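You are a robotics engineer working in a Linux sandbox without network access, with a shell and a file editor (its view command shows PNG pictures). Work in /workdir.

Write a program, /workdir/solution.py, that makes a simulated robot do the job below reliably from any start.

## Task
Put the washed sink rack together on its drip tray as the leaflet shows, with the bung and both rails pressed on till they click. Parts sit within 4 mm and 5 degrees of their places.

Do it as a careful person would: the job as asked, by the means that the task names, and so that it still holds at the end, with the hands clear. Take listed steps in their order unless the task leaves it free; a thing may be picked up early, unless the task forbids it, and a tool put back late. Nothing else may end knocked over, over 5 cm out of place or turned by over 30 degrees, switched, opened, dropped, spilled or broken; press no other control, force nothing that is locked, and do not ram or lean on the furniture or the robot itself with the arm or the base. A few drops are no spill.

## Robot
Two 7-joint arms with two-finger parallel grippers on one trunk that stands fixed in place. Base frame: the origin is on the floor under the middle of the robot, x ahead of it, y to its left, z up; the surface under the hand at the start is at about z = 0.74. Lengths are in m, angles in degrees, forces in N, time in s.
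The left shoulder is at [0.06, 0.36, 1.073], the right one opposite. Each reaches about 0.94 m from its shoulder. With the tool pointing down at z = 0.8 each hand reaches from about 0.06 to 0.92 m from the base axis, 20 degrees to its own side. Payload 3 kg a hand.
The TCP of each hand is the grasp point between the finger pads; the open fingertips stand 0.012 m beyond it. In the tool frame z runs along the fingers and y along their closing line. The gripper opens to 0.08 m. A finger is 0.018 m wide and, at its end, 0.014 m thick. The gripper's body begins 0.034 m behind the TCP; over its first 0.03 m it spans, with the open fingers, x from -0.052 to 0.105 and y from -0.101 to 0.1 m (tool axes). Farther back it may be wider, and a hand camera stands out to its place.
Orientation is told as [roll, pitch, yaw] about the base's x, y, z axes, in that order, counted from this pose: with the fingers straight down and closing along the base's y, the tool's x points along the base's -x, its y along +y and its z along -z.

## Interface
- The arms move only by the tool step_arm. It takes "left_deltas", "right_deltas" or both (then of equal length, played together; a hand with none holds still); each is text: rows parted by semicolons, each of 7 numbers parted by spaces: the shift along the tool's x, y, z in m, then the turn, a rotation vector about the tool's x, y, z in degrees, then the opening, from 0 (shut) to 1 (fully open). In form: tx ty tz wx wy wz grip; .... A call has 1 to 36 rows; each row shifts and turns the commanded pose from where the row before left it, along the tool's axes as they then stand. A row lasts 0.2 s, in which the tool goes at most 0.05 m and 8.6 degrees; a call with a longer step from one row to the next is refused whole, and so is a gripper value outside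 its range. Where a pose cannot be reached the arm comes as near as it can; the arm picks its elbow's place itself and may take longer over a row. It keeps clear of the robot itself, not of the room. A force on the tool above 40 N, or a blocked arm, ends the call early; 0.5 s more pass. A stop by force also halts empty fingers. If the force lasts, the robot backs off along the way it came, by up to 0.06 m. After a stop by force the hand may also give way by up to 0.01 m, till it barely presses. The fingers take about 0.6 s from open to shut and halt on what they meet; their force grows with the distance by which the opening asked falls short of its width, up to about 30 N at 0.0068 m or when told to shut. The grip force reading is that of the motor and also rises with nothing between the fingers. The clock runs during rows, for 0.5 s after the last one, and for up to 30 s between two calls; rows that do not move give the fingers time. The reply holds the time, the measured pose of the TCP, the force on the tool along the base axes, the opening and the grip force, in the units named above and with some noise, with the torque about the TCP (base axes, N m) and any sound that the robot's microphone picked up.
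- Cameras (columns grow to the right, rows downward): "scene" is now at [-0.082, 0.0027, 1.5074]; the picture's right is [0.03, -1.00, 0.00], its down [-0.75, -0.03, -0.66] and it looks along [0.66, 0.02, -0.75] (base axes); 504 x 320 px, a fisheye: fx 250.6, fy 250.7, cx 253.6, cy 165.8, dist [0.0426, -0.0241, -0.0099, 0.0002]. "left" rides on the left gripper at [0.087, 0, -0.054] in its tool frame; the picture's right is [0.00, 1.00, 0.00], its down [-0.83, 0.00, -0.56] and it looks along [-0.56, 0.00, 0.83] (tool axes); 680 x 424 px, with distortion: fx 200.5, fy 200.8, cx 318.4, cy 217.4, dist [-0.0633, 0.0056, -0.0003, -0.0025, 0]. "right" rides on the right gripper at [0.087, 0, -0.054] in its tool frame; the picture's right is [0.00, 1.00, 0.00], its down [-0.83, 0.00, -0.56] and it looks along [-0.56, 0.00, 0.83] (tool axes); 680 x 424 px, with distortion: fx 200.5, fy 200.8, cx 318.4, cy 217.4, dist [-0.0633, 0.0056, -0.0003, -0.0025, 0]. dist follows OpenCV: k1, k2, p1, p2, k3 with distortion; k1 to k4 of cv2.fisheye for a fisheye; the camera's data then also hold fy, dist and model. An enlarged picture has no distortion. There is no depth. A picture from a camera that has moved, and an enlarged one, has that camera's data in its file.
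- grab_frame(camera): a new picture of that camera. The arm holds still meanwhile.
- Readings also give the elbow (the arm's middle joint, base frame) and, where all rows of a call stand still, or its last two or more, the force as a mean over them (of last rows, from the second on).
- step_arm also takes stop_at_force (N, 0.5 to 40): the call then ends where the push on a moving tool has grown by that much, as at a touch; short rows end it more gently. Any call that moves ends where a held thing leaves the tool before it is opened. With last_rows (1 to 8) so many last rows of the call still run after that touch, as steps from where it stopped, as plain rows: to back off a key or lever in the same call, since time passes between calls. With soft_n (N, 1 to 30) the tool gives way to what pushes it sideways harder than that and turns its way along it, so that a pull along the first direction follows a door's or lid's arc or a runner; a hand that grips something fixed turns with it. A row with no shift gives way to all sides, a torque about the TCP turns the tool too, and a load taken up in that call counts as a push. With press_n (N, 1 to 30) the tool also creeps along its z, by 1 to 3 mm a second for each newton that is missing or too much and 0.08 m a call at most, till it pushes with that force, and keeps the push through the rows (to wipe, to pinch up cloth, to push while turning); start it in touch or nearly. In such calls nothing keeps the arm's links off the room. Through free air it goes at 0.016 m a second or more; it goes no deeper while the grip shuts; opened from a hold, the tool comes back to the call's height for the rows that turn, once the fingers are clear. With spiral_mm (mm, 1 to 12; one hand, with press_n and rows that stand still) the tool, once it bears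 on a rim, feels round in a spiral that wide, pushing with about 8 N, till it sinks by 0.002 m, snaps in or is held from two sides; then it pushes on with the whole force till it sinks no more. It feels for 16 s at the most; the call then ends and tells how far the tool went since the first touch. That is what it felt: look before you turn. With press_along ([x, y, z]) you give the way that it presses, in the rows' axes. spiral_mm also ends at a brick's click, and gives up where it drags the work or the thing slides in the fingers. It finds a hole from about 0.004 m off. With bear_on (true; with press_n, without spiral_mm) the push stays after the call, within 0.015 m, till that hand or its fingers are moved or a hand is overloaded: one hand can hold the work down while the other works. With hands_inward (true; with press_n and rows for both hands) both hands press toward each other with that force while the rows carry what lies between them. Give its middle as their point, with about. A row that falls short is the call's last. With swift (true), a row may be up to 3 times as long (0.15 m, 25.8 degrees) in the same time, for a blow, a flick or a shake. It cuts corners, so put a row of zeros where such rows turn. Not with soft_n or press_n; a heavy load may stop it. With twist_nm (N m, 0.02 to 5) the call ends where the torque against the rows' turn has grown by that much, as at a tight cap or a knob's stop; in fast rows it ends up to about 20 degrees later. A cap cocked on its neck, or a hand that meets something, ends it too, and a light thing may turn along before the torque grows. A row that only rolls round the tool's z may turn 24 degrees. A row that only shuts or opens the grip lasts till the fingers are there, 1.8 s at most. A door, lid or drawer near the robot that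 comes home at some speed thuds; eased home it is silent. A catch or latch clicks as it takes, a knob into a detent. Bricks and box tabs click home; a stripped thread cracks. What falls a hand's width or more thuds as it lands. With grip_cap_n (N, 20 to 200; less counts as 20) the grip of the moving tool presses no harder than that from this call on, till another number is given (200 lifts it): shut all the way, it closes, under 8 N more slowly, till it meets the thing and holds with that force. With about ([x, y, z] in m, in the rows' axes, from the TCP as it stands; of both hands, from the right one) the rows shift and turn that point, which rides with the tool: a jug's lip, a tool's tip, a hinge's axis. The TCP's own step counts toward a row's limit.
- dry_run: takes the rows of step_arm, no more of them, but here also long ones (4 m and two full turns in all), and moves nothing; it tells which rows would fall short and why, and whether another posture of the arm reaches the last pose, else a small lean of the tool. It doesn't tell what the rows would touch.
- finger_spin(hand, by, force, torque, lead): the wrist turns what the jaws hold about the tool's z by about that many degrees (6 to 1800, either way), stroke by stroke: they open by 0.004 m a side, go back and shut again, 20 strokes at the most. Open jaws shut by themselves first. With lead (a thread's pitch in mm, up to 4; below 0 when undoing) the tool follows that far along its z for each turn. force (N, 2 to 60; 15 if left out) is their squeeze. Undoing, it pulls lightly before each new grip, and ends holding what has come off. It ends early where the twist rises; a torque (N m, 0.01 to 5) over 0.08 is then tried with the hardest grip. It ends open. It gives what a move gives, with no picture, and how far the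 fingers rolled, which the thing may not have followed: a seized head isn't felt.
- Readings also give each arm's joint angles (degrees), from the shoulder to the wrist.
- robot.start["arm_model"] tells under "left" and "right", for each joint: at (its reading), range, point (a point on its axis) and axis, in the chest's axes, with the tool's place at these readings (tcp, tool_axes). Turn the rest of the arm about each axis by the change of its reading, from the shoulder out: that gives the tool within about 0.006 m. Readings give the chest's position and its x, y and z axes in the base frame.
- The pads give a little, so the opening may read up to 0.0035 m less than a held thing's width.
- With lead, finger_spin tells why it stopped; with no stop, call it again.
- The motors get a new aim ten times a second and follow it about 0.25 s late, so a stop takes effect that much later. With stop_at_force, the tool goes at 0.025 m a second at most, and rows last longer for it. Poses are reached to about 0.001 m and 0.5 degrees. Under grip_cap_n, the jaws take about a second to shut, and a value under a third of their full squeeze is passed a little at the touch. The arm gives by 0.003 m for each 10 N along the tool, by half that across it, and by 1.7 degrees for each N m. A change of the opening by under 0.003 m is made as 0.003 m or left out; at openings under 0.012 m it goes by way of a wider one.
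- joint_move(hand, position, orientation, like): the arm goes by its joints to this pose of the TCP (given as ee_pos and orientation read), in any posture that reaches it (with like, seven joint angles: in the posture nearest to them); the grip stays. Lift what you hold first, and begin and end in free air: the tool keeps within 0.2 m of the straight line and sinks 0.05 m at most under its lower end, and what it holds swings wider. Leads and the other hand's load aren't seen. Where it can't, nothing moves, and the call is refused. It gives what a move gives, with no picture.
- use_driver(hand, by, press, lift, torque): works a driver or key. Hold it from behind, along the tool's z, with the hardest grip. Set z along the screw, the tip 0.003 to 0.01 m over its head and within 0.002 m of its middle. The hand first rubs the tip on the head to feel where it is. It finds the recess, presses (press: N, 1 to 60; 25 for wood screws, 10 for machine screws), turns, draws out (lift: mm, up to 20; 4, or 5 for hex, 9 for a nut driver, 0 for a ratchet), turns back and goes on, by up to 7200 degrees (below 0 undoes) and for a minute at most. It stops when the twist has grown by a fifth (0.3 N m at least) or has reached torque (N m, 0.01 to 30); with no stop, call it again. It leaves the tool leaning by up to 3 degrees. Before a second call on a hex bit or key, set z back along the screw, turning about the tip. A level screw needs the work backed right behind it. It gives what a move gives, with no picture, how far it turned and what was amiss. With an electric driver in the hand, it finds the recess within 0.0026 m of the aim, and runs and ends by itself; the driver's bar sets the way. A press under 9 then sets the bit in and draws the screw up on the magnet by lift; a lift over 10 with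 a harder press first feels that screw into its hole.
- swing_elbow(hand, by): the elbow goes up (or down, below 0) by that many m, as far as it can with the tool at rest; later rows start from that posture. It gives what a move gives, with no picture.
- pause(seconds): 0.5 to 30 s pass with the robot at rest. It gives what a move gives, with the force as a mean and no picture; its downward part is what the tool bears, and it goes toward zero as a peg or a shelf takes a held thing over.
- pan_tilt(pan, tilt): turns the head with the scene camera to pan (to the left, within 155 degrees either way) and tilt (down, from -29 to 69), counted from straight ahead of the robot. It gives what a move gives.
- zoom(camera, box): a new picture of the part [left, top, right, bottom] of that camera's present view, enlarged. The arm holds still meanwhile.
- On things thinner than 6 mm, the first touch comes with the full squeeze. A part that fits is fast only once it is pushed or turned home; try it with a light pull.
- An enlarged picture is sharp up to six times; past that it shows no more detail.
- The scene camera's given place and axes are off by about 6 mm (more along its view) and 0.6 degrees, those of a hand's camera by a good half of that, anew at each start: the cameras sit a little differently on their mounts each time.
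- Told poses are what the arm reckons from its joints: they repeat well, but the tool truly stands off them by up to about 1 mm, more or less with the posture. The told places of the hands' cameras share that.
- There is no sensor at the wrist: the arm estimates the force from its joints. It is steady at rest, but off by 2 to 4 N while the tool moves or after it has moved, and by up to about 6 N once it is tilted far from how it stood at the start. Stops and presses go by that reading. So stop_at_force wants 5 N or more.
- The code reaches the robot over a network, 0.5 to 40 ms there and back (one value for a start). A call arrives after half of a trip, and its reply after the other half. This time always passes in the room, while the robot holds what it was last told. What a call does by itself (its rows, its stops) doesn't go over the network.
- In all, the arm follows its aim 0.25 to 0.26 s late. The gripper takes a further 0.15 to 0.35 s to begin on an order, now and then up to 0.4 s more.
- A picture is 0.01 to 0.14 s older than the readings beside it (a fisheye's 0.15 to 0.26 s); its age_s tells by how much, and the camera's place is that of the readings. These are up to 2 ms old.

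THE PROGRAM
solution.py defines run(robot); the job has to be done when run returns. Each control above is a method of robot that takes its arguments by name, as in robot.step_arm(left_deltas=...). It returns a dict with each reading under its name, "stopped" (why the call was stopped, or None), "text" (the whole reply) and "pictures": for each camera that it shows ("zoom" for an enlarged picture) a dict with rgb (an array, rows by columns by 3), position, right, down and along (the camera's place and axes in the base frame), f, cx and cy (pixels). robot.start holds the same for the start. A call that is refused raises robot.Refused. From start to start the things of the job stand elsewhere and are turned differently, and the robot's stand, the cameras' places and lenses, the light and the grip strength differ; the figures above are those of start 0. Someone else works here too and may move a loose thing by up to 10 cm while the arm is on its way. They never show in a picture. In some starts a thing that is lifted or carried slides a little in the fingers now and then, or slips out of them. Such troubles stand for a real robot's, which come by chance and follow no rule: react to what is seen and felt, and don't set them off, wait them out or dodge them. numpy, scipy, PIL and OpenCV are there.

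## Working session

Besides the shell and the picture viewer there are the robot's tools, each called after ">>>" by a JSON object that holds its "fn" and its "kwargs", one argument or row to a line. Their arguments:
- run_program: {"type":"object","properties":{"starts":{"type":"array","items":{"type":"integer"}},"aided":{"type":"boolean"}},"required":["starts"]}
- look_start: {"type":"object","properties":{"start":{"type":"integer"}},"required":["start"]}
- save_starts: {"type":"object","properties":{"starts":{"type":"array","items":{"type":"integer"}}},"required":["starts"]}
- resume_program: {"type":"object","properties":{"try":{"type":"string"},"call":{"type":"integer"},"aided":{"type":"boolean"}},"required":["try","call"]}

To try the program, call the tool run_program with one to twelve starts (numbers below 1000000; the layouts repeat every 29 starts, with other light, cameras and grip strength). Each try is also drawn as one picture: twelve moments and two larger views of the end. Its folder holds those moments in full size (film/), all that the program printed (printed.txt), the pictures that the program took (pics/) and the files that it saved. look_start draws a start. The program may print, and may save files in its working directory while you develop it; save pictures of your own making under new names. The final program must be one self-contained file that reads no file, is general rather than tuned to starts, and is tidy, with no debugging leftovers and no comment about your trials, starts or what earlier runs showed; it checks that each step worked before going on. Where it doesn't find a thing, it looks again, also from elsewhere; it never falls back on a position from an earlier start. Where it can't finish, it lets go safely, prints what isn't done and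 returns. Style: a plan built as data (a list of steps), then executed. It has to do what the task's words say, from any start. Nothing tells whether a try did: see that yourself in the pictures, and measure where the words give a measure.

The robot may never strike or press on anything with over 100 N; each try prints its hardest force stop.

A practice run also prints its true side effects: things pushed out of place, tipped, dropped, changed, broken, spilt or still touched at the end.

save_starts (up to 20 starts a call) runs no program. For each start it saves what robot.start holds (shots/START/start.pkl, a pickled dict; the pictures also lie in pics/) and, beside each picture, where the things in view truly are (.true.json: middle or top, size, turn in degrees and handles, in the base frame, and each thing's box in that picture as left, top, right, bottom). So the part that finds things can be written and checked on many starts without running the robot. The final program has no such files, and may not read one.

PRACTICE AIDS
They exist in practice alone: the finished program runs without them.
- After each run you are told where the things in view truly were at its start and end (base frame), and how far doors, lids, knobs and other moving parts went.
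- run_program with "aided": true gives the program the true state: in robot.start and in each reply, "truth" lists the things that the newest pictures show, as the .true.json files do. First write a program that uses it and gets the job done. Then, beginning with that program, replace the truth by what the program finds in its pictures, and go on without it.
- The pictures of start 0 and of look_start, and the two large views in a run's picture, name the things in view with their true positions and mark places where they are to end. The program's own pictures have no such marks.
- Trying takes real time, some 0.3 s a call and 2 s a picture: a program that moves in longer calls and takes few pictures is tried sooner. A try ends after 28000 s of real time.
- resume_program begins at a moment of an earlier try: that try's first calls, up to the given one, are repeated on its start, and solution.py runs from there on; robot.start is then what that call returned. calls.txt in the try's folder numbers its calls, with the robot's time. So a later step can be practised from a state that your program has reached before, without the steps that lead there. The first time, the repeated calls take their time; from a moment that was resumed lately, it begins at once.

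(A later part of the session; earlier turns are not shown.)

```bash
cd /workdir; cat src/g_job.py
```

```text
# ------------------------------------------------------------------------------ job

@dataclass
class Step:
    """Put a part of this kind at `place` on the thing named `base`.

    The part goes in by `depth`, and a light push brings it within `slack` of its place.
    """
    name: str
    kind: str
    base: str
    place: np.ndarray
    depth: float
    slack: float = 3.0
    clicks: bool = False


PLAN = [
    Step("bung", "bung", "tray", shift(*DRAIN, 7), 8.7, slack=10, clicks=True),
    Step("right end", "end", "tray", shift(*RIGHT_POCKET, TRAY_FLOOR), 11.6),
    Step("left end", "end", "tray", shift(*LEFT_POCKET, TRAY_FLOOR) @ HALF_TURN, 11.6),
    *[Step(f"rod {i + 1}", "rod", "left end", shift((i - 3) * NOTCH_PITCH, 115, 44) @ spin(Z, 90), 11)
      for i in range(7)],
    Step("left rail", "rail", "left end", shift(z=END_HEIGHT), 10, slack=4, clicks=True),
    Step("right rail", "rail", "right end", shift(z=END_HEIGHT), 10, slack=4, clicks=True),
    Step("left hoop", "hoop", "left rail", shift(), RAIL_HEIGHT),
    Step("right hoop", "hoop", "right rail", shift(), RAIL_HEIGHT),
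    Step("holder", "holder", "tray", shift(*HOLDER_POCKET, TRAY_FLOOR), 11.6),
    Step("divider", "divider", "holder", shift(z=3.3), 86.5),
]

# A hoop changes hands in the right rail, which both arms reach.
HOOP_RELAY = Step("hoop relay", "hoop", "right rail", shift(), RAIL_HEIGHT)

# The turns of a part that leave it looking the same.
ALIKE = {"bung": [spin(Z, turn) for turn in range(0, 360, 10)], "end": [np.eye(4)],
         "rod": [spin(Z, turn) @ spin(X, roll) for turn in (0, 180) for roll in range(-72, 73, 8)],
         **dict.fromkeys(("rail", "hoop", "holder", "divider"), [np.eye(4), HALF_TURN])}

# How far beside its seat a part is held while both are looked at, so that it doesn't hide the seat.
ASIDE = {"end": 30, "rail": 30, "hoop": 12}

MOVABLE = ("holder", "divider", "end", "bung", "rail")
AWKWARD, HOPELESS = 5.5, 25.0
TRIES = 5


@dataclass
class Choice:
    """A way to take a part to a seat, and what speaks against it."""
    cost: float
    grip: Grip
    seat: np.ndarray
    arm: Arm
    part: Thing


class Job(Workplace):
    """Takes the parts and puts them in."""

    begun = None

    def seats(self, step):
        return [self.placed[step.base].pose @ step.place @ turn for turn in ALIKE[step.kind]]

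    def choose(self, parts, seats, things=None):
        best = Choice(HOPELESS, None, None, None, parts[0])
        for part in parts:
            for arm in sorted(self.arms.values(), key=lambda arm: norm(arm.shoulder - part.middle)):
                cost, grip, seat = best_grip(arm, part, seats, things or self.things, best.cost)
                best = Choice(cost, grip, seat, arm, part) if grip else best
        return best

    def candidates(self, step):
        """The loose parts that the step may use; once it has had one in hand, it keeps to that."""
        parts = self.loose(step.kind) or [self.add(self.find(step.kind, self.things))]
        if not parts[0]:
            raise Trouble(f"no {step.kind} is to be seen")
        if self.begun in parts:
            return [self.begun]
        return [min(parts, key=lambda rod: rod.middle[0])] if step.kind == "rod" else parts

    # ---- taking and setting down

    def take(self, choice):
        """Lifts the chosen part; gives False if the choice has to be made anew."""
        arm, part, grip = choice.arm, choice.part, choice.grip
        note("take", part.kind, arm.side, round(choice.cost, 1), grip.coming[:3, 3], arm.posture(part.pose @ grip.coming)[3:], arm.posture(choice.seat @ grip.holding)[3:])  #dev
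        if not self.nothing_moved(self.look_from(arm, arm.over(part.middle, arm.posture(part.pose @ grip.coming)[3]))):
            return False
        arm.grip = min(grip.width + 2 * grip.play + 20, 80)
        self.travel(arm, shift(z=50) @ part.pose @ grip.coming)
        if not self.nothing_moved(arm.look()):
            return False
        picture = arm.look(part.extent)
        found = locate(part, picture, near_and_far(1.5, 1.5, 0.5, 0, 0, 1), self.things)
        note("before take", untwist(inv(part.pose) @ found.move @ part.pose), found.support, found.count)  #dev
        pose = found.move @ part.pose
        show(picture, self.without(part) + [Thing(part.kind, pose)])  #dev
        if found.support < 0.42:
            self.find_again(part)
            return False
        part.pose = shift(z=part.pose[2, 3] - pose[2, 3]) @ pose
        target, arm.grip = part.pose @ grip.coming, grip.width + 2 * grip.play
        arm.go(target @ shift(z=-25))
        if arm.feel(target, 12, 5) and norm((arm.pose - target)[:3, 3]) > 3:
            raise Trouble(f"the hand met something on its way to the {part.kind}")
        arm.set_grip(0)
        note("gripped", arm.opening, untwist(inv(target) @ arm.pose), arm.force)  #dev
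        hold = twist(untwist(inv(arm.pose) @ target) * (1, 0, 1, 0, 1, 0)) @ inv(grip.holding)
        self.load, self.confirmed = Load(arm, part, grip, hold, hold, part.pose), []
        self.check_grip()
        arm.go(shift(z=20) @ arm.aim, pace=6)
        self.check_grip()
        for block in self.loose("block"):
            if part in self.with_riders(block):
                self.check_left_behind(block)
        return True

    def check_left_behind(self, block):
        """A hoop that jams in its block lifts the block too."""
        load = self.load
        load.part.pose = load.pose
        picture = load.arm.look(block.corners)
        flat, free = (fit([block], [picture], np.array(spread), self.things)
                      for spread in ((1, 1, 0.4, 0, 0, 0.8), (3, 3, 6, 5, 2, 2)))
        rise = (moved(free.move, block.corners) - block.corners)[:, 2].max()
        note("block", flat.support, free.support, rise)  #dev
        if free.support > flat.support + 0.2 and rise > 4:
            raise Trouble("the hoop jams in its block")

    def check_grip(self):
        if not self.holding():
            raise Trouble(f"the {self.load.part.kind} is not in the fingers")

    def holding(self):
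        return max(self.load.grip.width - 3.5, 1.2) < self.load.arm.opening < self.load.grip.width + 2.5

    def let_go(self):
        load, self.load = self.load, None
        load.part.pose = load.pose
        load.arm.follow([shift(z=max((load.arm.pose - load.arm.aim)[2, 3], 0)) @ load.arm.aim] * 2)
        load.arm.set_grip(load.grip.width + 4.5)
        load.arm.go(load.arm.aim @ shift(z=-25), pace=8)

    def sight_load(self, seat):
        """Locates the part in the fingers, in a picture that also shows the seat."""
        load = self.load
        self.check_grip()
        load.part.pose = load.pose
        surroundings = seat[:3, 3] + 40 * np.array([X, -X, Y, -Y])
        picture = load.arm.look(np.r_[load.part.extent, moved(seat, load.part.shape.corners), surroundings])
        as_gripped = load.arm.pose @ load.first_hold @ inv(load.pose)
        sagged = shift(*SAG / 2 * picture.tool[:3, 2]) @ as_gripped
        # A rod's outline tells little about its distance from the camera.
        spread, margin = (HELD * (1, 1, 0.3, 1, 0.3, 1), 0.2) if load.part.kind == "rod" else (HELD, 0.04)
        tries = [(np.eye(4), spread), (as_gripped, spread), (sagged, HELD * (3, 1, 2.5, 3, 3, 1))]
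        found = locate(load.part, picture, tries, self.things, picture.tool, margin)
        note("in hand", untwist(inv(picture.tool) @ found.move @ picture.tool), found.support, found.count)  #dev
        if found.support < 0.42:
            show(picture, self.things)  #dev
            raise Trouble(f"the {load.part.kind} does not lie in the fingers as it should")
        load.part.pose = found.move @ load.part.pose
        load.hold = inv(picture.tool) @ load.part.pose
        return picture

    def set_down(self, pose, look=True):
        """Stands the load on the table or wherever else `pose` is."""
        load = self.load
        self.travel(load.arm, shift(z=SAG + 15) @ load.tool_for(pose))
        if look:
            show(self.sight_load(pose), self.things)  #dev
            self.sight_load(pose)  #final
        load.arm.go(shift(z=SAG + 12) @ load.tool_for(pose), pace=8)
        load.arm.trim(0.5)
        self.sink(pose, 2, 2.5)
        self.let_go()
        load.part.pose = pose

    def sink(self, pose, slack, pace):
        """Lowers the load toward the pose with a light push; tells whether it came within `slack` of it."""
        load = self.load
        for force in (8, 11):
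            load.arm.feel(shift(z=-2) @ load.tool_for(pose), force, pace)
            note("down", (load.pose - pose)[:3, 3], load.arm.force)  #dev
            self.check_grip()
            if load.height_over(pose) < slack:
                return True
        return False

    def free_places(self, part):
        """The nearest places on the table that leave the hand room all round."""
        axes = [np.arange(low + 70, high - 69, 30) for low, high in WORKTOP]
        spots = np.stack(np.meshgrid(*axes), -1).reshape(-1, 2)
        taken = np.concatenate([thing.cloud[::3, :2] for thing in self.things])
        radius = norm(part.shape.high[:2])
        spots = [spot for spot in spots if norm(taken - spot, axis=1).min() > radius + 75]
        spots.sort(key=lambda spot: norm(spot - part.pose[:2, 3]))
        return [shift(*spot - part.pose[:2, 3]) @ part.pose for spot in spots[:12:2]]

    def make_room(self, parts, seats, cost):
        """Sets aside the neighbour that is most in the way of a grip; tells whether there was one."""
        near = [thing for thing in self.loose(*MOVABLE) if thing not in parts
                and any(norm(part.cloud - thing.middle, axis=1).min() < 130 for part in parts)]
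        near.sort(key=lambda thing: -thing.shape.high[2])
        costs = {thing: self.choose(parts, seats, self.without(thing)).cost for thing in near}
        for thing in sorted(near, key=costs.get):
            if costs[thing] < cost - 2 or cost == HOPELESS:
                choice = self.choose([thing], self.free_places(thing))
                note("make room", thing.kind, cost, costs[thing], choice.cost)  #dev
                if choice.cost < cost:
                    if self.take(choice):
                        self.set_down(choice.seat)
                    return True
        return False

    def fetch(self, step):
        """Takes a part for the step, making room and changing hands if need be; gives its seat."""
        for _ in range(2 * TRIES):
            parts, seats = self.candidates(step), self.seats(step)
            choice, relay = self.choose(parts, seats), False
            if choice.cost > AWKWARD:
                unhindered = self.without(*self.loose(*MOVABLE))
                stages = self.stages(step.kind)
                relay = self.choose(parts, stages, unhindered).cost + 2 < self.choose(parts, seats, unhindered).cost
                relay &= all(norm(part.middle - stage[:3, 3]) > 60 for part in parts for stage in stages)
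                if relay:
                    seats, choice = stages, self.choose(parts, stages)
            if choice.cost > AWKWARD and self.make_room(parts, seats, choice.cost):
                continue
            if choice.cost == HOPELESS:
                self.find_again(choice.part)
                raise Trouble(f"no hand can get at the {step.kind}")
            if self.take(choice):
                self.begun = choice.part
                if not relay:
                    return choice.seat
                if step.kind == "hoop":
                    self.put_in(HOOP_RELAY, choice.seat)
                else:
                    self.set_down(choice.seat)
        raise Trouble(f"the {step.kind} does not stay where it is seen")

    def stages(self, kind):
        """Places that both arms reach, where a part can change hands."""
        if kind == "hoop":
            return self.seats(HOOP_RELAY) if "right hoop" not in self.placed else []
        floor = [self.placed["tray"].pose @ shift(0, y, TRAY_FLOOR) @ STANCES.get(kind, np.eye(4)) for y in (-35, -20)]
        return [place @ turn for place in floor for turn in (np.eye(4), HALF_TURN)] if "rod 1" not in self.placed else []

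    # ---- putting in

    def line_up(self, step, place, side):
        """Holds the load near its seat, on that side if there is room, and locates both; gives the seat."""
        load, base = self.load, self.placed[step.base]
        seat = base.pose @ place
        hovers = [shift(0, way * ASIDE.get(step.kind, 0), step.depth + SAG + 6) @ load.tool_for(seat)
                  for way in (side, -side, 0)]
        self.travel(load.arm, max(hovers, key=lambda tool: min(
            load.arm.reach_to_spare(tool), self.room_at(tool, load.grip.width), 4)))
        picture = self.sight_load(seat)
        self.follow_rack(picture, seat[:3, 3])
        bases = [thing for thing in self.placed.values() if thing.kind == base.kind]
        found = fit(bases, [picture], np.array([0.5, 0.5, 0.4, 0, 0, 0.15]), self.things, upright_at(seat))
        note("base", moved(found.move, seat[:3, 3]) - seat[:3, 3], heading(found.move), found.support, found.count)  #dev
        show(picture, self.things)  #dev
        return (found.move if found.support > 0.45 else np.eye(4)) @ base.pose @ place

    def lower(self, step, seat):
        """Lowers the load into its seat, feeling round if it sticks; tells whether it went in."""
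        load, arm = self.load, self.load.arm
        arm.go(shift(z=step.depth + SAG + 6) @ load.tool_for(seat), pace=8)
        if not arm.feel(shift(z=step.depth + 3) @ load.tool_for(seat), 10, 4):
            arm.trim(0.45)
        if self.sink(seat, step.slack, 1.5 if step.depth < 20 else 3):
            return True
        sag = load.height_over(seat) - step.depth
        if sag > 2:
            note("SAGGED", sag)  #dev
            load.hold = shift(z=min(sag / -arm.pose[2, 2], SAG)) @ load.hold
            return False
        show(self.sight_load(seat), self.things)  #dev
        self.sight_load(seat)  #final
        if load.height_over(seat) > step.slack:
            note("SPIRAL")  #dev
            arm.feel_round()
            arm.feel(shift(z=min(-load.height_over(seat) - 2, 0)) @ arm.aim, 8, 2)
            note("down", (load.pose - seat)[:3, 3], load.arm.force)  #dev
            self.check_grip()
        return load.height_over(seat) < step.slack

    @staticmethod
    def press(arm, force):
        arm.follow([shift(z=-i) @ arm.aim for i in range(1, 30)], stop_at_force=force)

    def press_with_fingertips(self, arm, part, force):
        top = moved(part.pose, part.shape.high[2] * Z)
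        self.travel(arm, tool_pose(top + 30 * Z, arm.posture(arm.aim)[3]))
        arm.set_grip(0)
        arm.feel(shift(z=-30) @ arm.aim, 8, 3)
        self.press(arm, force)
        arm.go(shift(z=30) @ arm.aim, pace=8)
        arm.set_grip(40)

    def put_in(self, step, seat):
        """Puts the load in, clicks it home if it has a catch, lets go and sees that it sits."""
        load, base = self.load, self.placed[step.base]
        arm, place, clicks = load.arm, inv(base.pose) @ seat, load.arm.clicks
        for attempt in range(TRIES):
            seat = self.line_up(step, place, -arm.sign * (-1) ** attempt)
            if self.lower(step, seat):
                if step.clicks and arm.clicks == clicks:
                    if attempt and step.slack > step.depth:
                        arm.feel_round()
                    self.press(arm, 28)
                    note("pressed", (load.pose - seat)[:3, 3], arm.clicks - clicks)  #dev
                if not step.clicks or arm.clicks > clicks or attempt > 0:
                    break
            note("RETRY")  #dev
            arm.go(shift(z=max(step.depth + 12 - load.height_over(seat), 5)) @ arm.aim, pace=6)
        else:
            raise Trouble(f"the {step.name} does not go in")
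        self.let_go()
        for force in (28, 35):
            if step.clicks and arm.clicks == clicks:
                note("FINGERTIPS")  #dev
                self.press_with_fingertips(arm, load.part, force)
        seated = self.sits(arm, load.part, base, place)
        if step.clicks and arm.clicks > clicks:
            load.part.pose = base.pose @ place
        elif step.clicks or not seated:
            self.dropped.append(load.part)
            raise Trouble(f"the {step.name} does not {'click' if seated else 'sit in its place'}")

    def sits(self, arm, part, base, place):
        """Looks whether the part is in its place; if not, notes where it is."""
        part.pose = base.pose @ place
        picture = arm.look(np.r_[part.corners, part.middle + 40 * np.array([X, -X, Y, -Y])])
        self.follow_rack(picture, part.middle)
        part.pose = base.pose @ place
        found = fit([part], [picture], 0.7 * FREE, self.things, shift(*part.middle))
        if found.support < 0.55:
            found = best_fit([part], [picture], near_and_far(*1.5 * FREE), self.things, shift(*part.middle))
        off = untwist(shift(*-part.middle) @ found.move @ shift(*part.middle))
        note("after", off, found.support, found.count)  #dev
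        show(picture, self.things)  #dev
        if found.support < 0.42 or norm(off[:3]) > 3.5 or norm(off[3:]) > 4.5:
            part.pose = found.move @ part.pose
            return False
        return True

    # ---- steps

    def free_hand(self):
        """After a mishap: puts back what is held, or looks for what was lost."""
        arm, load = self.active, self.load
        if load and self.holding():
            load.hold = load.first_hold
            self.set_down(load.origin, look=False)
            return
        self.load = None
        if load:
            arm.set_grip(load.grip.width + 4)
        arm.go(arm.aim @ shift(z=-30), pace=8)
        if load:
            load.part.pose = shift(z=load.origin[2, 3] - load.pose[2, 3]) @ load.pose
            self.dropped.append(load.part)
            self.begun = load.part
            self.find_again(load.part)

    def do(self, step):
        for attempt in range(TRIES):
            try:
                if attempt:
                    self.free_hand()
                seat = self.fetch(step)
                part = self.load.part
                self.put_in(step, seat)
                self.placed[step.name] = part
                return
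            except Trouble as trouble:
                print(f"{step.name}: {trouble}")
        raise Trouble(f"the {step.name} failed {TRIES} times")

    def withdraw(self):
        """Leaves both hands empty and clear of the work."""
        if self.load:
            self.free_hand()
        for arm in self.arms.values():
            self.park(arm)


def run(robot):
    job = Job(robot)
    try:
        job.survey()
        for step in PLAN:
            job.do(step)
    except (Trouble, robot.Refused) as trouble:
        print(f"Stopping: {trouble}")
    try:
        job.withdraw()
    except (Trouble, robot.Refused) as trouble:
        print(f"The hands are not clear: {trouble}")
    undone = [step.name for step in PLAN if step.name not in job.placed]
    print("Not done: " + ", ".join(undone) if undone else "The rack is together.")
```

```bash
cd /workdir; cat src/a_poses.py src/b_shapes.py
```

```text
"""Puts the sink rack together on its drip tray, in the leaflet's order.

Every part has a small solid model. The hand cameras find the parts by colour and
locate them by fitting the models' edges; a part is located once more in the fingers,
together with its seat, just before it goes in. Lengths are in mm, angles in degrees,
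and a pose is a 4x4 matrix in the robot's base frame.
"""
import functools
import itertools
import re
from dataclasses import dataclass

import cv2
import numpy as np
from scipy.optimize import least_squares
from scipy.spatial.transform import Rotation

# ---------------------------------------------------------------------------- poses

X, Y, Z = np.eye(3)
NONE = np.zeros(3)
inv = np.linalg.inv
norm = np.linalg.norm


def twist(six):
    """The pose with this shift and rotation vector."""
    pose = np.eye(4)
    pose[:3, :3] = cv2.Rodrigues(np.radians(np.asarray(six[3:], float)))[0]
    pose[:3, 3] = six[:3]
    return pose


def untwist(pose):
    return np.r_[pose[:3, 3], Rotation.from_matrix(pose[:3, :3]).as_rotvec(degrees=True)]


def shift(x=0.0, y=0.0, z=0.0):
    return twist([x, y, z, 0, 0, 0])


def spin(axis, degrees, about=NONE):
    return shift(*about) @ twist([0, 0, 0, *(axis * degrees)]) @ shift(*np.negative(about))


def moved(pose, points):
    points = np.asarray(points, float)
    return cv2.transform(points.reshape(1, -1, 3), pose[:3]).reshape(points.shape) if points.size else points


def dot(vectors, others):
    return np.einsum("...i,...i->...", vectors, others)


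def unit(vectors):
    return vectors / np.maximum(np.sqrt(dot(vectors, vectors)), 1e-9)[..., None]


def heading(pose):
    return np.degrees(np.arctan2(pose[1, 0], pose[0, 0]))


def upright_at(pose):
    return shift(*pose[:3, 3]) @ spin(Z, heading(pose))


def spread_out(points, count):
    """Indices of `count` points that lie far from each other."""
    chosen, gap = [], norm(points - points.mean(0), axis=1)
    for _ in range(min(count, len(points))):
        chosen.append(gap.argmax())
        to_new = norm(points - points[chosen[-1]], axis=1)
        gap = to_new if len(chosen) == 1 else np.minimum(gap, to_new)
    return np.array(chosen)


def box_gaps(points, boxes):
    """Signed distance from each point to each box (rows of low corner, high corner)."""
    over = np.maximum(boxes[:, :3] - points[:, None], points[:, None] - boxes[:, 3:])
    return norm(np.maximum(over, 0), axis=2) + np.minimum(over.max(2), 0)


def behind_boxes(points, eye, boxes, pose, grow):
    """Which points the boxes, grown a little and placed at `pose`, hide from `eye`."""
    local = moved(inv(pose), points)
    ray = moved(inv(pose), eye) - local
    ray[np.abs(ray) < 1e-6] = 1e-6
    low = (boxes[:, :3] - grow - local[:, None]) / ray[:, None]
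    high = (boxes[:, 3:] + grow - local[:, None]) / ray[:, None]
    enter, leave = np.minimum(low, high).max(2), np.maximum(low, high).min(2)
    return ((enter < leave) & (leave > 0) & (enter < 1)).any(1)


DOWN = spin(Y, 180)
HALF_TURN = spin(Z, 180)

# --------------------------------------------------------------------------- shapes
# A shape's origin is the middle of its foot (a rod's: of its axis), x runs along it.

TABLE = 740.0
TRAY_FLOOR, POCKET_TOP = 4.0, 15.6
LEFT_POCKET, RIGHT_POCKET = (0, 150), (0, -80)
HOLDER_POCKET, DRAIN = (45, -137), (-60, -137)
END_HEIGHT, NOTCH_PITCH, NOTCH_DEPTH, NOTCH_BACK = 50.0, 26.0, 11.0, 6.5
RAIL_HEIGHT, ROD_HALF, ROD_RADIUS, ROD_CHAMFER = 14.0, 121.0, 5.0, 1.0
REST_PITCH, BLOCK_PITCH = 32.0, 40.0


class Shape:
    """Edges that a camera can see, probes that show its colour, and boxes that take up room."""

    def __init__(self, colour, spacing=3.0, bright_top=False):
        self.colour, self.spacing, self.bright_top = colour, spacing, bright_top
        self.rows, self.boxes, self.probes = [], [], []

    def line(self, start, end, face, other_face, radius=0.0):
        """An edge between two faces, given by their normals."""
        start, way = np.array(start, float), np.subtract(end, start)
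        count = max(2, int(norm(way) / self.spacing))
        for share in (np.arange(count) + 1) / (count + 1):
            self.rows.append(np.r_[start + share * way, unit(way), face, other_face, radius])

    def tube(self, start, end, radius):
        """The two outlines of a cylinder."""
        for side in (1, -1):
            self.line(start, end, NONE, NONE, side * radius)

    def ring(self, centre, radius, cap, outward, axis=Z, count=24):
        """A round edge; `cap` and `outward` give the signs of its two faces' normals."""
        for angle in np.arange(count) * 2 * np.pi / count:
            spoke = np.cos(angle) * Y + np.sin(angle) * np.cross(axis, Y)
            self.rows.append(np.r_[centre + radius * spoke, np.cross(axis, spoke),
                                   cap * axis, outward * spoke, 0])

    def frame(self, centre, half_x, half_y, cap, outward, corner=0.0):
        """A level rectangle of edges."""
        for side in (1, -1):
            for along, across, length, width in ((X, Y, half_x, half_y), (Y, X, half_y, half_x)):
                middle, arm = centre + side * width * across, (length - corner) * along
                self.line(middle - arm, middle + arm, cap * Z, outward * side * across)

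    def posts(self, half_x, half_y, top):
        for i, j in itertools.product((1, -1), repeat=2):
            self.line((i * half_x, j * half_y, 0), (i * half_x, j * half_y, top), i * X, j * Y)

    def box(self, xs, ys, zs):
        self.boxes.append([min(xs), min(ys), min(zs), max(xs), max(ys), max(zs)])

    def block(self, half_x, half_y, top):
        self.frame(top * Z, half_x, half_y, 1, 1)
        self.frame(NONE, half_x, half_y, -1, 1)
        self.posts(half_x, half_y, top)
        self.box((-half_x, half_x), (-half_y, half_y), (0, top))

    def pocket(self, centre, half_x, half_y, wall, top, corner=1.0):
        """Four walls round an opening."""
        x, y = centre
        self.frame(np.r_[x, y, top], half_x, half_y, 1, -1, corner)
        self.frame(np.r_[x, y, top], half_x + wall, half_y + wall, 1, 1, corner)
        for side in (1, -1):
            self.box((x + side * half_x, x + side * (half_x + wall)), (y - half_y, y + half_y), (0, top))
            self.box((x - half_x, x + half_x), (y + side * half_y, y + side * (half_y + wall)), (0, top))

    def finish(self):
        rows, self.boxes = np.array(self.rows), np.array(self.boxes, float)
        self.points, self.tangents, self.radii = rows[:, :3], rows[:, 3:6], rows[:, 12]
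        self.faces = rows[:, 6:12].reshape(-1, 2, 3)
        clouds = []
        for box in self.boxes:
            axes = [np.linspace(a, b, 2 + int((b - a) / (5 if b - a < 260 else 10)))
                    for a, b in zip(box[:3], box[3:])]
            clouds.append(np.stack(np.meshgrid(*axes), -1).reshape(-1, 3))
        cloud = np.concatenate(clouds)
        self.cloud = cloud[box_gaps(cloud, self.boxes).min(1) > -0.01]
        self.low, self.high = self.cloud.min(0), self.cloud.max(0)
        self.middle = (self.low + self.high) / 2
        self.corners = np.array(list(itertools.product(*zip(self.low, self.high))))
        inner = self.cloud - np.clip((self.cloud - self.middle) * 0.3, -3, 3)
        self.probes = np.array(self.probes) if self.probes else inner[spread_out(inner, 28)]
        return self


def tray_shape():
    shape = Shape("white", 5, bright_top=True)
    shape.pocket((0, 0), 108, 171, 4, 17.7, corner=14)
    shape.box((-108, 108), (-171, 171), (0, TRAY_FLOOR))
    shape.spacing = 4
    shape.pocket(LEFT_POCKET, 98.65, 12.6, 3.8, POCKET_TOP)
    shape.pocket(RIGHT_POCKET, 98.65, 12.6, 3.8, POCKET_TOP)
    shape.pocket(HOLDER_POCKET, 35.6, 25.6, 2.85, POCKET_TOP)
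    shape.ring(np.r_[DRAIN, POCKET_TOP], 14, 1, 1)
    shape.ring(np.r_[DRAIN, POCKET_TOP], 9.4, 1, -1)
    shape.box(np.add(DRAIN[0], (-10, 10)), np.add(DRAIN[1], (-10, 10)), (0, POCKET_TOP))
    return shape


def end_shape():
    """Its notches are open toward +y."""
    shape, top, floor = Shape("blue"), END_HEIGHT - 0.3, END_HEIGHT - NOTCH_DEPTH
    length, side, back = 97.9, 11.9, -NOTCH_BACK
    shape.frame(NONE, length, side, -1, 1)
    shape.posts(length, side, top)
    shape.line((-length, -side, top), (length, -side, top), Z, -Y)
    shape.box((-length, length), (-side, side), (0, floor))
    shape.box((-length, length), (-side, back), (floor, top))
    cuts = [-length, *(i * NOTCH_PITCH + half for i in range(-3, 4) for half in (-5.5, 5.5)), length]
    for a, b in zip(cuts[::2], cuts[1::2]):
        shape.line((a, side, top), (b, side, top), Z, Y)
        shape.box((a, b), (-side, side), (floor, top))
    for a, b in zip(cuts[1::2], cuts[2::2]):
        shape.line((a, back, top), (b, back, top), Z, Y)
        shape.line((a, side, floor), (b, side, floor), Z, Y)
        for x, face in ((a, X), (b, -X)):
            shape.line((x, back, top), (x, side, top), Z, face)
            shape.line((x, side, floor), (x, side, top), Y, face)
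    for way in (1, -1):
        shape.line((way * length, -side, top), (way * length, side, top), Z, way * X)
        shape.tube((way * 91, 0, top), (way * 91, 0, top + 8), 3.35)
        shape.ring(np.r_[way * 91, 0, top], 3.35, 0, 1, count=12)
        shape.box((way * 88.6, way * 93.4), (-2.4, 2.4), (top, top + 10))
    return shape


def rail_shape():
    shape = Shape("blue")
    shape.block(100, 12.03, RAIL_HEIGHT)
    for x, radius in ((91, 3.7), (-91, 3.7), (39, 3.33), (-39, 3.33)):
        shape.ring(np.r_[x, 0, RAIL_HEIGHT], radius, 1, 0, count=20)
    return shape


def holder_shape():
    shape = Shape("blue")
    shape.pocket((0, 0), 32, 22, 3, 89.2, corner=5)
    shape.frame(NONE, 35, 25, -1, 1, corner=5)
    shape.box((-32, 32), (-22, 22), (0, 3))
    for i, j in itertools.product((1, -1), repeat=2):
        shape.tube((i * 30, j * 20, 2), (i * 30, j * 20, 86), 5)
    return shape


def divider_shape():
    shape = Shape("white")
    shape.block(31, 1.6, 104.5)
    shape.block(1.6, 21.1, 85)
    return shape


def bung_shape():
    shape = Shape("red", 1.5)
    shape.ring(25 * Z, 11, 1, 0, count=32)
    shape.ring(22.8 * Z, 13, 1, 1, count=32)
    shape.ring(8.7 * Z, 13, -1, 1, count=32)
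    shape.ring(0.5 * Z, 8.7, -1, 1)
    shape.tube(8.7 * Z, 22.8 * Z, 13)
    shape.tube(1 * Z, 8 * Z, 8.85)
    for half_x, half_y in ((12, 5), (9.2, 9.2), (5, 12)):
        shape.box((-half_x, half_x), (-half_y, half_y), (8.7, 24.5))
    shape.box((-6, 6), (-6, 6), (0, 8.7))
    return shape


def hoop_shape():
    shape = Shape("steel", 2)
    shape.tube((-29, 0, 65), (29, 0, 65), 2.97)
    shape.box((-35, 35), (-2.1, 2.1), (62.9, 67.1))
    for way in (1, -1):
        shape.tube((way * 39, 0, 1), (way * 39, 0, 55), 2.97)
        shape.ring(np.r_[way * 39, 0, 0.3], 2.9, -1, 1)
        shape.box((way * 36.9, way * 41.1), (-2.1, 2.1), (0, 61))
    return shape


def rod_shape():
    shape = Shape("steel")
    shape.tube(-ROD_HALF * X, ROD_HALF * X, ROD_RADIUS)
    for way in (1, -1):
        shape.ring(way * (ROD_HALF - ROD_CHAMFER) * X, ROD_RADIUS, way, 1, axis=X, count=32)
    for half_y, half_z in ((4.6, 1.9), (1.9, 4.6)):
        shape.box((-ROD_HALF, ROD_HALF), (-half_y, half_y), (-half_z, half_z))
    return shape


def block_shape():
    """The wooden block that the hoops stand in."""
    shape = Shape("wood")
    shape.block(55, 35, 15.5)
    return shape


def rest_shape():
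    """The notched wooden rest that the rods lie on."""
    shape = Shape("wood", 4)
    cuts = [-124, *(i * REST_PITCH + half for i in range(-3, 4) for half in (-5.4, 5.4)), 124]
    for y in (80, -80):
        shape.frame(y * Y, 124, 10, 0, 1)
        shape.box((-124, 124), (y - 10, y + 10), (0, 14))
        for a, b in zip(cuts[::2], cuts[1::2]):
            shape.frame(np.r_[(a + b) / 2, y, 18.7], (b - a) / 2, 10, 1, 1)
            shape.box((a, b), (y - 10, y + 10), (14, 18.7))
            shape.probes += [((a + b) / 2, y + aside, 18.7) for aside in (-5, 5)]
    shape.box((-10, 10), (-70, 70), (0, 5.5))
    return shape


def leaflet_shape():
    shape = Shape("white", 6)
    shape.line((0, -210, 0), (0, 210, 0), -X, NONE)
    for y in (210, -210):
        shape.line((0, y, 0), (0, y, 200), -X, NONE)
    shape.box((0, 2), (-210, 210), (0, 290))
    shape.probes = [(0, y, z) for y in range(-200, 201, 25) for z in (5, 30)]
    return shape


SHAPES = {make.__name__.removesuffix("_shape"): make().finish() for make in (
    tray_shape, end_shape, rail_shape, holder_shape, divider_shape, bung_shape,
    hoop_shape, rod_shape, block_shape, rest_shape, leaflet_shape)}

HAND_BODY = np.array([
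    [-20, -100, -48, 20, 100, -35], [-30, -102, -112, 30, 102, -48], [-62, -62, -280, 62, 62, -112],
    [-55, -18, -88, -28, 18, -46], [72, -14, -88, 110, 14, -50], [25, -6, -105, 75, 6, -66]], float)


def finger_boxes(opening):
    """The room that the fingers take up, in the tool's frame."""
    boxes = []
    for half_x, inner, outer, low, high in ((9, 0, 14.3, -9, 11), (11, 4, 20, -17, -9), (12.5, 8, 25.5, -35, -17)):
        boxes.append([-half_x, opening / 2 + inner, low, half_x, opening / 2 + outer, high])
        boxes.append([-half_x, -opening / 2 - outer, low, half_x, -opening / 2 - inner, high])
    return np.array(boxes)


@dataclass(eq=False)
class Thing:
    kind: str
    pose: np.ndarray

    @property
    def shape(self):
        return SHAPES[self.kind]

    @property
    def middle(self):
        return moved(self.pose, self.shape.middle)

    @property
    def corners(self):
        return moved(self.pose, self.shape.corners)

    @property
    def cloud(self):
        return moved(self.pose, self.shape.cloud)

    @property
    def extent(self):
        """What a picture of the thing should show; a rod may have slid along its axis."""
        return moved(self.pose, self.shape.corners * (1.2 if self.kind == "rod" else 1, 1, 1))
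```

```bash
cd /workdir; cat src/d_arms.py src/e_planning.py; cat dev/build.py; ls runs | tr '\n' ' '
```

```text
# ----------------------------------------------------------------------------- arms

class Trouble(Exception):
    """Something went wrong that another try may mend."""


def tool_pose(place, yaw, lean=NONE):
    """Fingers down and turned by `yaw`, then leant by a rotation vector."""
    return twist([*place, *lean]) @ spin(Z, yaw) @ DOWN


def camera_pose(shot):
    pose = np.eye(4)
    pose[:3] = np.array([shot["right"], shot["down"], shot["along"], np.multiply(shot["position"], 1000)]).T
    return twist(untwist(pose))


class Arm:
    """One arm, with its gripper and camera."""

    def __init__(self, robot, side):
        self.robot, self.side, self.sign = robot, side, 1 if side == "left" else -1
        self.shoulder = np.array([60, 360 * self.sign, 1073])
        self.read(robot.start)
        self.aim, self.grip = self.pose, 80.0
        self.lens = robot.start["pictures"][side]
        self.mount = self.told_mount = inv(self.pose) @ camera_pose(self.lens)
        self.zoom, self.table_colour, self.clicks = 1.0, None, 0

    def read(self, reply):
        reading = {key.partition("_")[2]: value for key, value in reply.items() if key.startswith(self.side)}
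        self.pose = shift(*np.multiply(reading["ee_pos"], 1000))
        self.pose[:3, :3] = Rotation.from_euler("xyz", reading["orientation"], degrees=True).as_matrix()
        self.pose = self.pose @ DOWN
        self.opening = reading["opening"] * 1000
        self.force = np.array(reading.get("mean force", reading["force"]))

    def posture(self, pose):
        """The pose's place, yaw and lean; the yaw is counted as the wrist can reach it."""
        lean = unit(np.cross(-Z, pose[:3, 2])) * np.degrees(np.arccos(np.clip(-pose[2, 2], -1, 1)))
        yaw = heading(twist([0, 0, 0, *-lean]) @ pose @ DOWN)
        middle = self.easy_yaw(pose)
        return np.r_[pose[:3, 3], middle + (yaw - middle + 180) % 360 - 180, lean]

    def easy_yaw(self, pose):
        way = pose[:3, 3] - self.shoulder
        return np.degrees(np.arctan2(way[1], way[0])) - 45 * self.sign

    def reach_to_spare(self, pose):
        """How much farther the arm could stretch, or the wrist turn."""
        way = pose[:3, 3] - 207 * pose[:3, 2] - self.shoulder
        along = way @ pose[:3, 2]
        stretch = np.hypot(along, norm(way - along * pose[:3, 2]) - 88)
        return min(717 - stretch, 150 - abs(self.posture(pose)[3] - self.easy_yaw(pose)))

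    def line(self, start, end, pace=30.0):
        """Poses from `start` to `end`, at most `pace` apart, that begin and end gently."""
        a, b = self.posture(start), self.posture(end)
        count = max(norm((b - a)[:3]) / pace, norm((b - a)[3:]) / min(7.0, pace / 2), 1e-3)
        steps = np.ones(int(np.ceil(count)))
        if len(steps) > 1:
            steps = np.r_[0.3, steps, 0.3]
        postures = a + np.outer(np.cumsum(steps) / steps.sum(), b - a)
        return [tool_pose(row[:3], row[3], row[4:]) for row in postures]

    def follow(self, poses, **options):
        """Steps through the poses; gives the last reply."""
        for first in range(0, len(poses), 36):
            chain = [self.aim, *poses[first:first + 36]]
            steps = [untwist(inv(a) @ b) for a, b in zip(chain, chain[1:])]
            rows = [" ".join(f"{value:.6f}" for value in (*step[:3] / 1000, *step[3:], self.grip / 80)) for step in steps]
            reply = self.robot.step_arm(**{self.side + "_deltas": ";".join(rows)}, **options)
            self.read(reply)
            self.aim = chain[-1]
            with open("track.txt", "a") as o: o.write(f"{_calls[0]} {self.side} {(self.aim - chain[0])[:3, 3]} {(self.pose - self.aim)[:3, 3]} {untwist(self.pose @ inv(self.aim))[3:]} {self.opening:.1f} {self.force} {options} {bool(reply['stopped'])}\n")  #dev
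            self.clicks += bool(re.search(r"heard:.*(snap|click)", reply["text"]))
            if reply["stopped"]:
                self.aim = self.pose
                row = re.search(r"stopped in row (\d+).*on the row's line", reply["text"])
                if row:
                    start, step = chain[int(row[1]) - 1], steps[int(row[1]) - 1]
                    share = untwist(inv(start) @ self.pose)[:3] @ step[:3] / max(step[:3] @ step[:3], 1e-6)
                    self.aim = start @ twist(step * min(share, 1))
                break
        return reply

    @property
    def miss(self):
        """How far the tool is from its aim; a turn counts by what it does to a part's end."""
        six = untwist(inv(self.pose) @ self.aim)
        return max(norm(six[:3]), 1.6 * norm(six[3:]))

    def go(self, *targets, pace=30.0):
        """Moves through free air, by way of all the targets."""
        poses = [self.aim]
        for target in targets:
            poses += self.line(poses[-1], target, pace)
        self.glide(poses[1:])
        self.trim(2.0)

    def glide(self, poses):
        reply = self.follow(poses + poses[-1:] * 2)
        if reply["stopped"]:
            raise Trouble(f"the {self.side} arm was stopped: {reply['stopped']}")

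    def trim(self, within):
        """Makes up for what the arm falls short of its aim, unless something is in the way."""
        for _ in range(2):
            if self.miss > within and norm(self.force) < 8:
                target, self.aim = self.aim, self.pose
                self.glide(self.line(self.aim, target))
        if self.miss > 2.5:
            raise Trouble(f"the {self.side} arm does not get where it should")

    def feel(self, target, force, pace):
        """Moves toward the target until something pushes back with this force; tells whether it did."""
        return bool(self.follow(self.line(self.aim, target, pace), stop_at_force=force)["stopped"])

    def feel_round(self):
        """Presses down lightly and feels round in a spiral until the load sinks."""
        self.follow([self.aim] * 2, press_n=10, spiral_mm=5, press_along=[float(value) for value in -self.aim[2, :3]])
        self.aim = self.pose

        self.grip = float(np.clip(opening, 0, 80))
        self.follow([self.aim] * 3)

    def look(self, points=None):
        """An enlarged picture that shows these points, or else a wide one."""
        box = [95, 20, 545, 300]
        if points is not None:
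            local = moved(inv(self.pose @ self.mount), points)
            flat = np.clip(local[:, :2] / np.maximum(local[:, 2:], 5), -1.3, 1.3)
            square = (flat ** 2).sum(1, keepdims=True)
            flat *= 1 + self.lens["dist"][0] * square + self.lens["dist"][1] * square ** 2
            pixels = np.clip(flat * self.lens["f"] + (self.lens["cx"], self.lens["cy"]), 0, (680, 424))
            half = np.clip(((np.ptp(pixels, axis=0) + 20) / (680, 424)).max(), 1 / 6, 0.75) * np.array([340, 212])
            middle = np.clip((pixels.min(0) + pixels.max(0)) / 2, half, (680, 424) - half)
            box = [int(value) for value in (*middle - half, *middle + half)]
        shot = self.robot.zoom(camera=self.side, box=box)["pictures"]["zoom"]
        return Picture(shot, self)

    def view(self, target, distance, yaw, lean=0.0):
        """The tool's pose, leaning forward by `lean`, that has `target` amid a wide picture."""
        pose = spin(Z, yaw) @ spin(Y, -lean) @ DOWN
        middle = self.mount[:3, 3] + distance * unit(Z - 0.33 * X)
        return shift(*np.subtract(target, moved(pose, middle))) @ pose

    def over(self, spot, yaw):
        """The tool's pose, within reach, for a wide picture of the table round `spot`."""
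        pose = self.view((*spot[:2], TABLE), 270, yaw)
        inward = shift(*10 * unit((self.shoulder - spot) * (1, 1, 0)))
        for _ in range(25):
            if self.reach_to_spare(pose) < 10:
                pose = inward @ pose
        return pose

# ------------------------------------------------------------------------- planning

@dataclass
class Grip:
    """The tool's pose on a part: as it comes, and as it stands once the pads have lined the part up."""
    coming: np.ndarray
    holding: np.ndarray
    width: float
    play: float
    cost: float


def grips_round(spot, width, play, cost, yaws=(0, 180), pitches=(0,), rolls=(0,), depths=(0,), round_bar=False):
    """Grips with `spot` between the pads, `depth` nearer to the fingertips than the TCP."""
    for yaw, pitch, roll, depth in itertools.product(yaws, pitches, rolls, depths):
        upright = shift(*spot) @ spin(Z, yaw) @ spin(Y, pitch)
        coming, holding = (upright @ spin(X, angle) @ DOWN @ shift(z=-depth) for angle in (roll, roll * round_bar))
        effort = abs(pitch) / 15 + abs(roll) / (30 if round_bar else 4) + (depth - depths[0]) / 8
        yield Grip(coming, holding, width, play, cost + effort)


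def grips_on(kind):
    pitches = (0, 8, -8, 16, -16, 24, -24, 32, -32)
    if kind == "bung":
        yield from grips_round((0, 0, 18), 26, 4, 0, range(0, 360, 10), pitches[:5], (0, 6, -6), (4.5, 7))
    if kind == "end":
        for x in np.arange(-65, 66, 13):
            yield from grips_round((x, 0, 42), 24, 3, (x / 30) ** 2, pitches=pitches, rolls=(0, 4, -4),
                                   depths=(-6, 0, 3, 6))
    if kind == "rod":
        for x, yaw in itertools.product((30, 40), (0, 180)):
            yield from grips_round((x if yaw else -x, 0, 0), 10, 3.5, (x - 30) / 10, (yaw,), pitches[:3],
                                   range(-32, 33, 4), (0, 4, 6, 8), round_bar=True)
    if kind == "rail":
        for x, play in itertools.product(np.arange(-40, 41, 10), (4, 2.5)):
            yield from grips_round((x, 0, 7), 24, play, (x / 25) ** 2 + 4 - play, pitches=pitches[:5],
                                   rolls=(0, 4, -4, 8, -8), depths=(7, 9, 11))
    if kind == "hoop":
        for x in (0, 10, -10, 20, -20):
            yield from grips_round((x, 0, 65), 6, 5, (x / 15) ** 2, pitches=pitches, depths=(-4, 0, 3, 6))
    if kind == "holder":
        for x in (0, 10, -10, 20, -20):
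            yield from grips_round((x, 0, 83), 50, 5, (x / 15) ** 2, pitches=pitches, depths=(-6, 0, 4, 8))
        for x in (33.5, -33.5):
            yield from grips_round((x, 0, 83), 3, 6, 0.5, (90, 270), pitches, depths=(-3, 0, 4))
    if kind == "divider":
        for x in (0, 10, -10, 20, -20):
            yield from grips_round((x, 0, 100), 3, 6, (x / 15) ** 2, pitches=pitches, depths=(0, 3))


GRIPS = {kind: sorted(grips_on(kind), key=lambda grip: grip.cost) for kind in SHAPES}


def room_round(boxes, pose, things):
    """The least gap between each box at `pose` and the table or any of the things."""
    middles, halves = (boxes[:, :3] + boxes[:, 3:]) / 2, (boxes[:, 3:] - boxes[:, :3]) / 2
    gaps = moved(pose, middles)[:, 2] - halves @ np.abs(pose[2, :3]) - TABLE
    low, high, back = boxes[:, :3].min(0) - 20, boxes[:, 3:].max(0) + 20, inv(pose)
    for thing in things:
        corners = moved(back @ thing.pose, thing.shape.corners)
        if (corners.min(0) < high).all() and (corners.max(0) > low).all():
            points = moved(back @ thing.pose, thing.shape.cloud)
            points = points[((points > low) & (points < high)).all(1)]
            if len(points):
                gaps = np.minimum(gaps, box_gaps(points, boxes).min(0))
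    return np.minimum(gaps, 20)


def hand_room(tool, opening, things, part):
    """The room that the hand has to spare; only its fingers may come near `part`."""
    body = room_round(HAND_BODY, tool, [*things, part]) - (2, 3, 10, 4, 4, 4)
    return min(body.min(), room_round(finger_boxes(opening), tool, things).min())


def stance_cost(arm, tool, opening, things, part, limit):
    """What speaks against the hand standing there: too far a reach, too little room. Infinite from `limit` on."""
    cost = 0
    for rise in (0, 30):
        reach = arm.reach_to_spare(shift(z=rise) @ tool)
        cost = max(cost, 2 * np.exp(-reach / 8) if reach > 0 else np.inf)
        if cost >= limit:
            return np.inf
    for_reach = cost
    for back in (0, 20):
        room = hand_room(tool @ shift(z=-back), opening, things, part)
        cost = max(cost, for_reach + 8 * np.exp(-room / 1.5) if room > -1 else np.inf)
        if cost >= limit:
            return np.inf
    return cost


def best_grip(arm, part, seats, things, limit):
    """The cheapest way under `limit` to take the part and set it on one of the seats: cost, grip, seat."""
    best, things, tried = (limit, None, None), [thing for thing in things if thing is not part], {}

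    def best_seat(grip):
        """Grips that hold the part alike are judged once."""
        key = grip.holding.tobytes()
        if key not in tried:
            tried[key] = best[0] - grip.cost, None
            for seat in sorted(seats, key=lambda seat: (seat @ grip.holding)[2, 2]):
                tool = seat @ grip.holding
                cost = np.degrees(np.arccos(np.clip(-tool[2, 2], -1, 1))) / 40
                if cost < tried[key][0]:
                    cost += stance_cost(arm, tool, grip.width + 3, things, Thing(part.kind, seat), tried[key][0] - cost)
                    tried[key] = min(tried[key], (cost, seat), key=lambda entry: entry[0])
        return tried[key]

    for grip in GRIPS[part.kind]:
        allowed = best[0] - grip.cost - tried.get(grip.holding.tobytes(), (0,))[0]
        if allowed > 0.02:
            cost = stance_cost(arm, part.pose @ grip.coming, grip.width + 2 * grip.play, things, part, allowed)
            if cost < allowed:
                setting, seat = best_seat(grip)
                if seat is not None and grip.cost + cost + setting < best[0]:
                    best = grip.cost + cost + setting, grip, seat
    return best
import sys,glob,base64,zlib,re
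# usage: build.py final | build.py LAST [state.pkl] [extra.py]
def source(dev):
    out=[]
    for l in ''.join(open(f).read() for f in sorted(glob.glob('/workdir/src/*.py'))).split('\n'):
        if l.endswith('#dev') and not dev or l.endswith('#final') and dev: continue
        out.append(re.sub(r'  #(dev|final)$','',l))
    return '\n'.join(out)
if __name__=='__main__':
    a=sys.argv[1:]; parts=[source(a[0]!='final')]
    if a[0]!='final':
        st=[x for x in a if x.endswith('.pkl')]
        parts+=[open('/workdir/dev/hooks.py').read(),'LAST = %d\nSTATE = %r\n'%(int(a[0]),base64.b64encode(zlib.compress(open(st[0],'rb').read())).decode() if st else '')]
        parts+=[open(x).read() for x in a if x.endswith('.py')]
    open('/workdir/solution.py','w').write(''.join(parts))
002_start1 003_start0 004_start0 005_start0 006_start8 007_start8 008_start8 009_start8 010_start3 011_start3 012_start1 012_start10 012_start13 012_start2 012_start4 012_start8 013_start10 014_start10 015_start10 016_start10 017_start10 018_start0 018_start8 019_start0 020_start0 020_start1 020_start2 020_start3 021_start3 021_start4 021_start5 021_start6 022_start3 022_start4 022_start5 022_start6 022_start7 022_start9 023_start5 024_start10 024_start11 024_start12 024_start13 024_start14 024_start5 025_start15 025_start16 025_start17 025_start18 025_start19 025_start5 026_start29 026_start30 026_start31 026_start32 026_start33 026_start34 026_start35 026_start36 026_start37 026_start38 026_start39 026_start40 
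```

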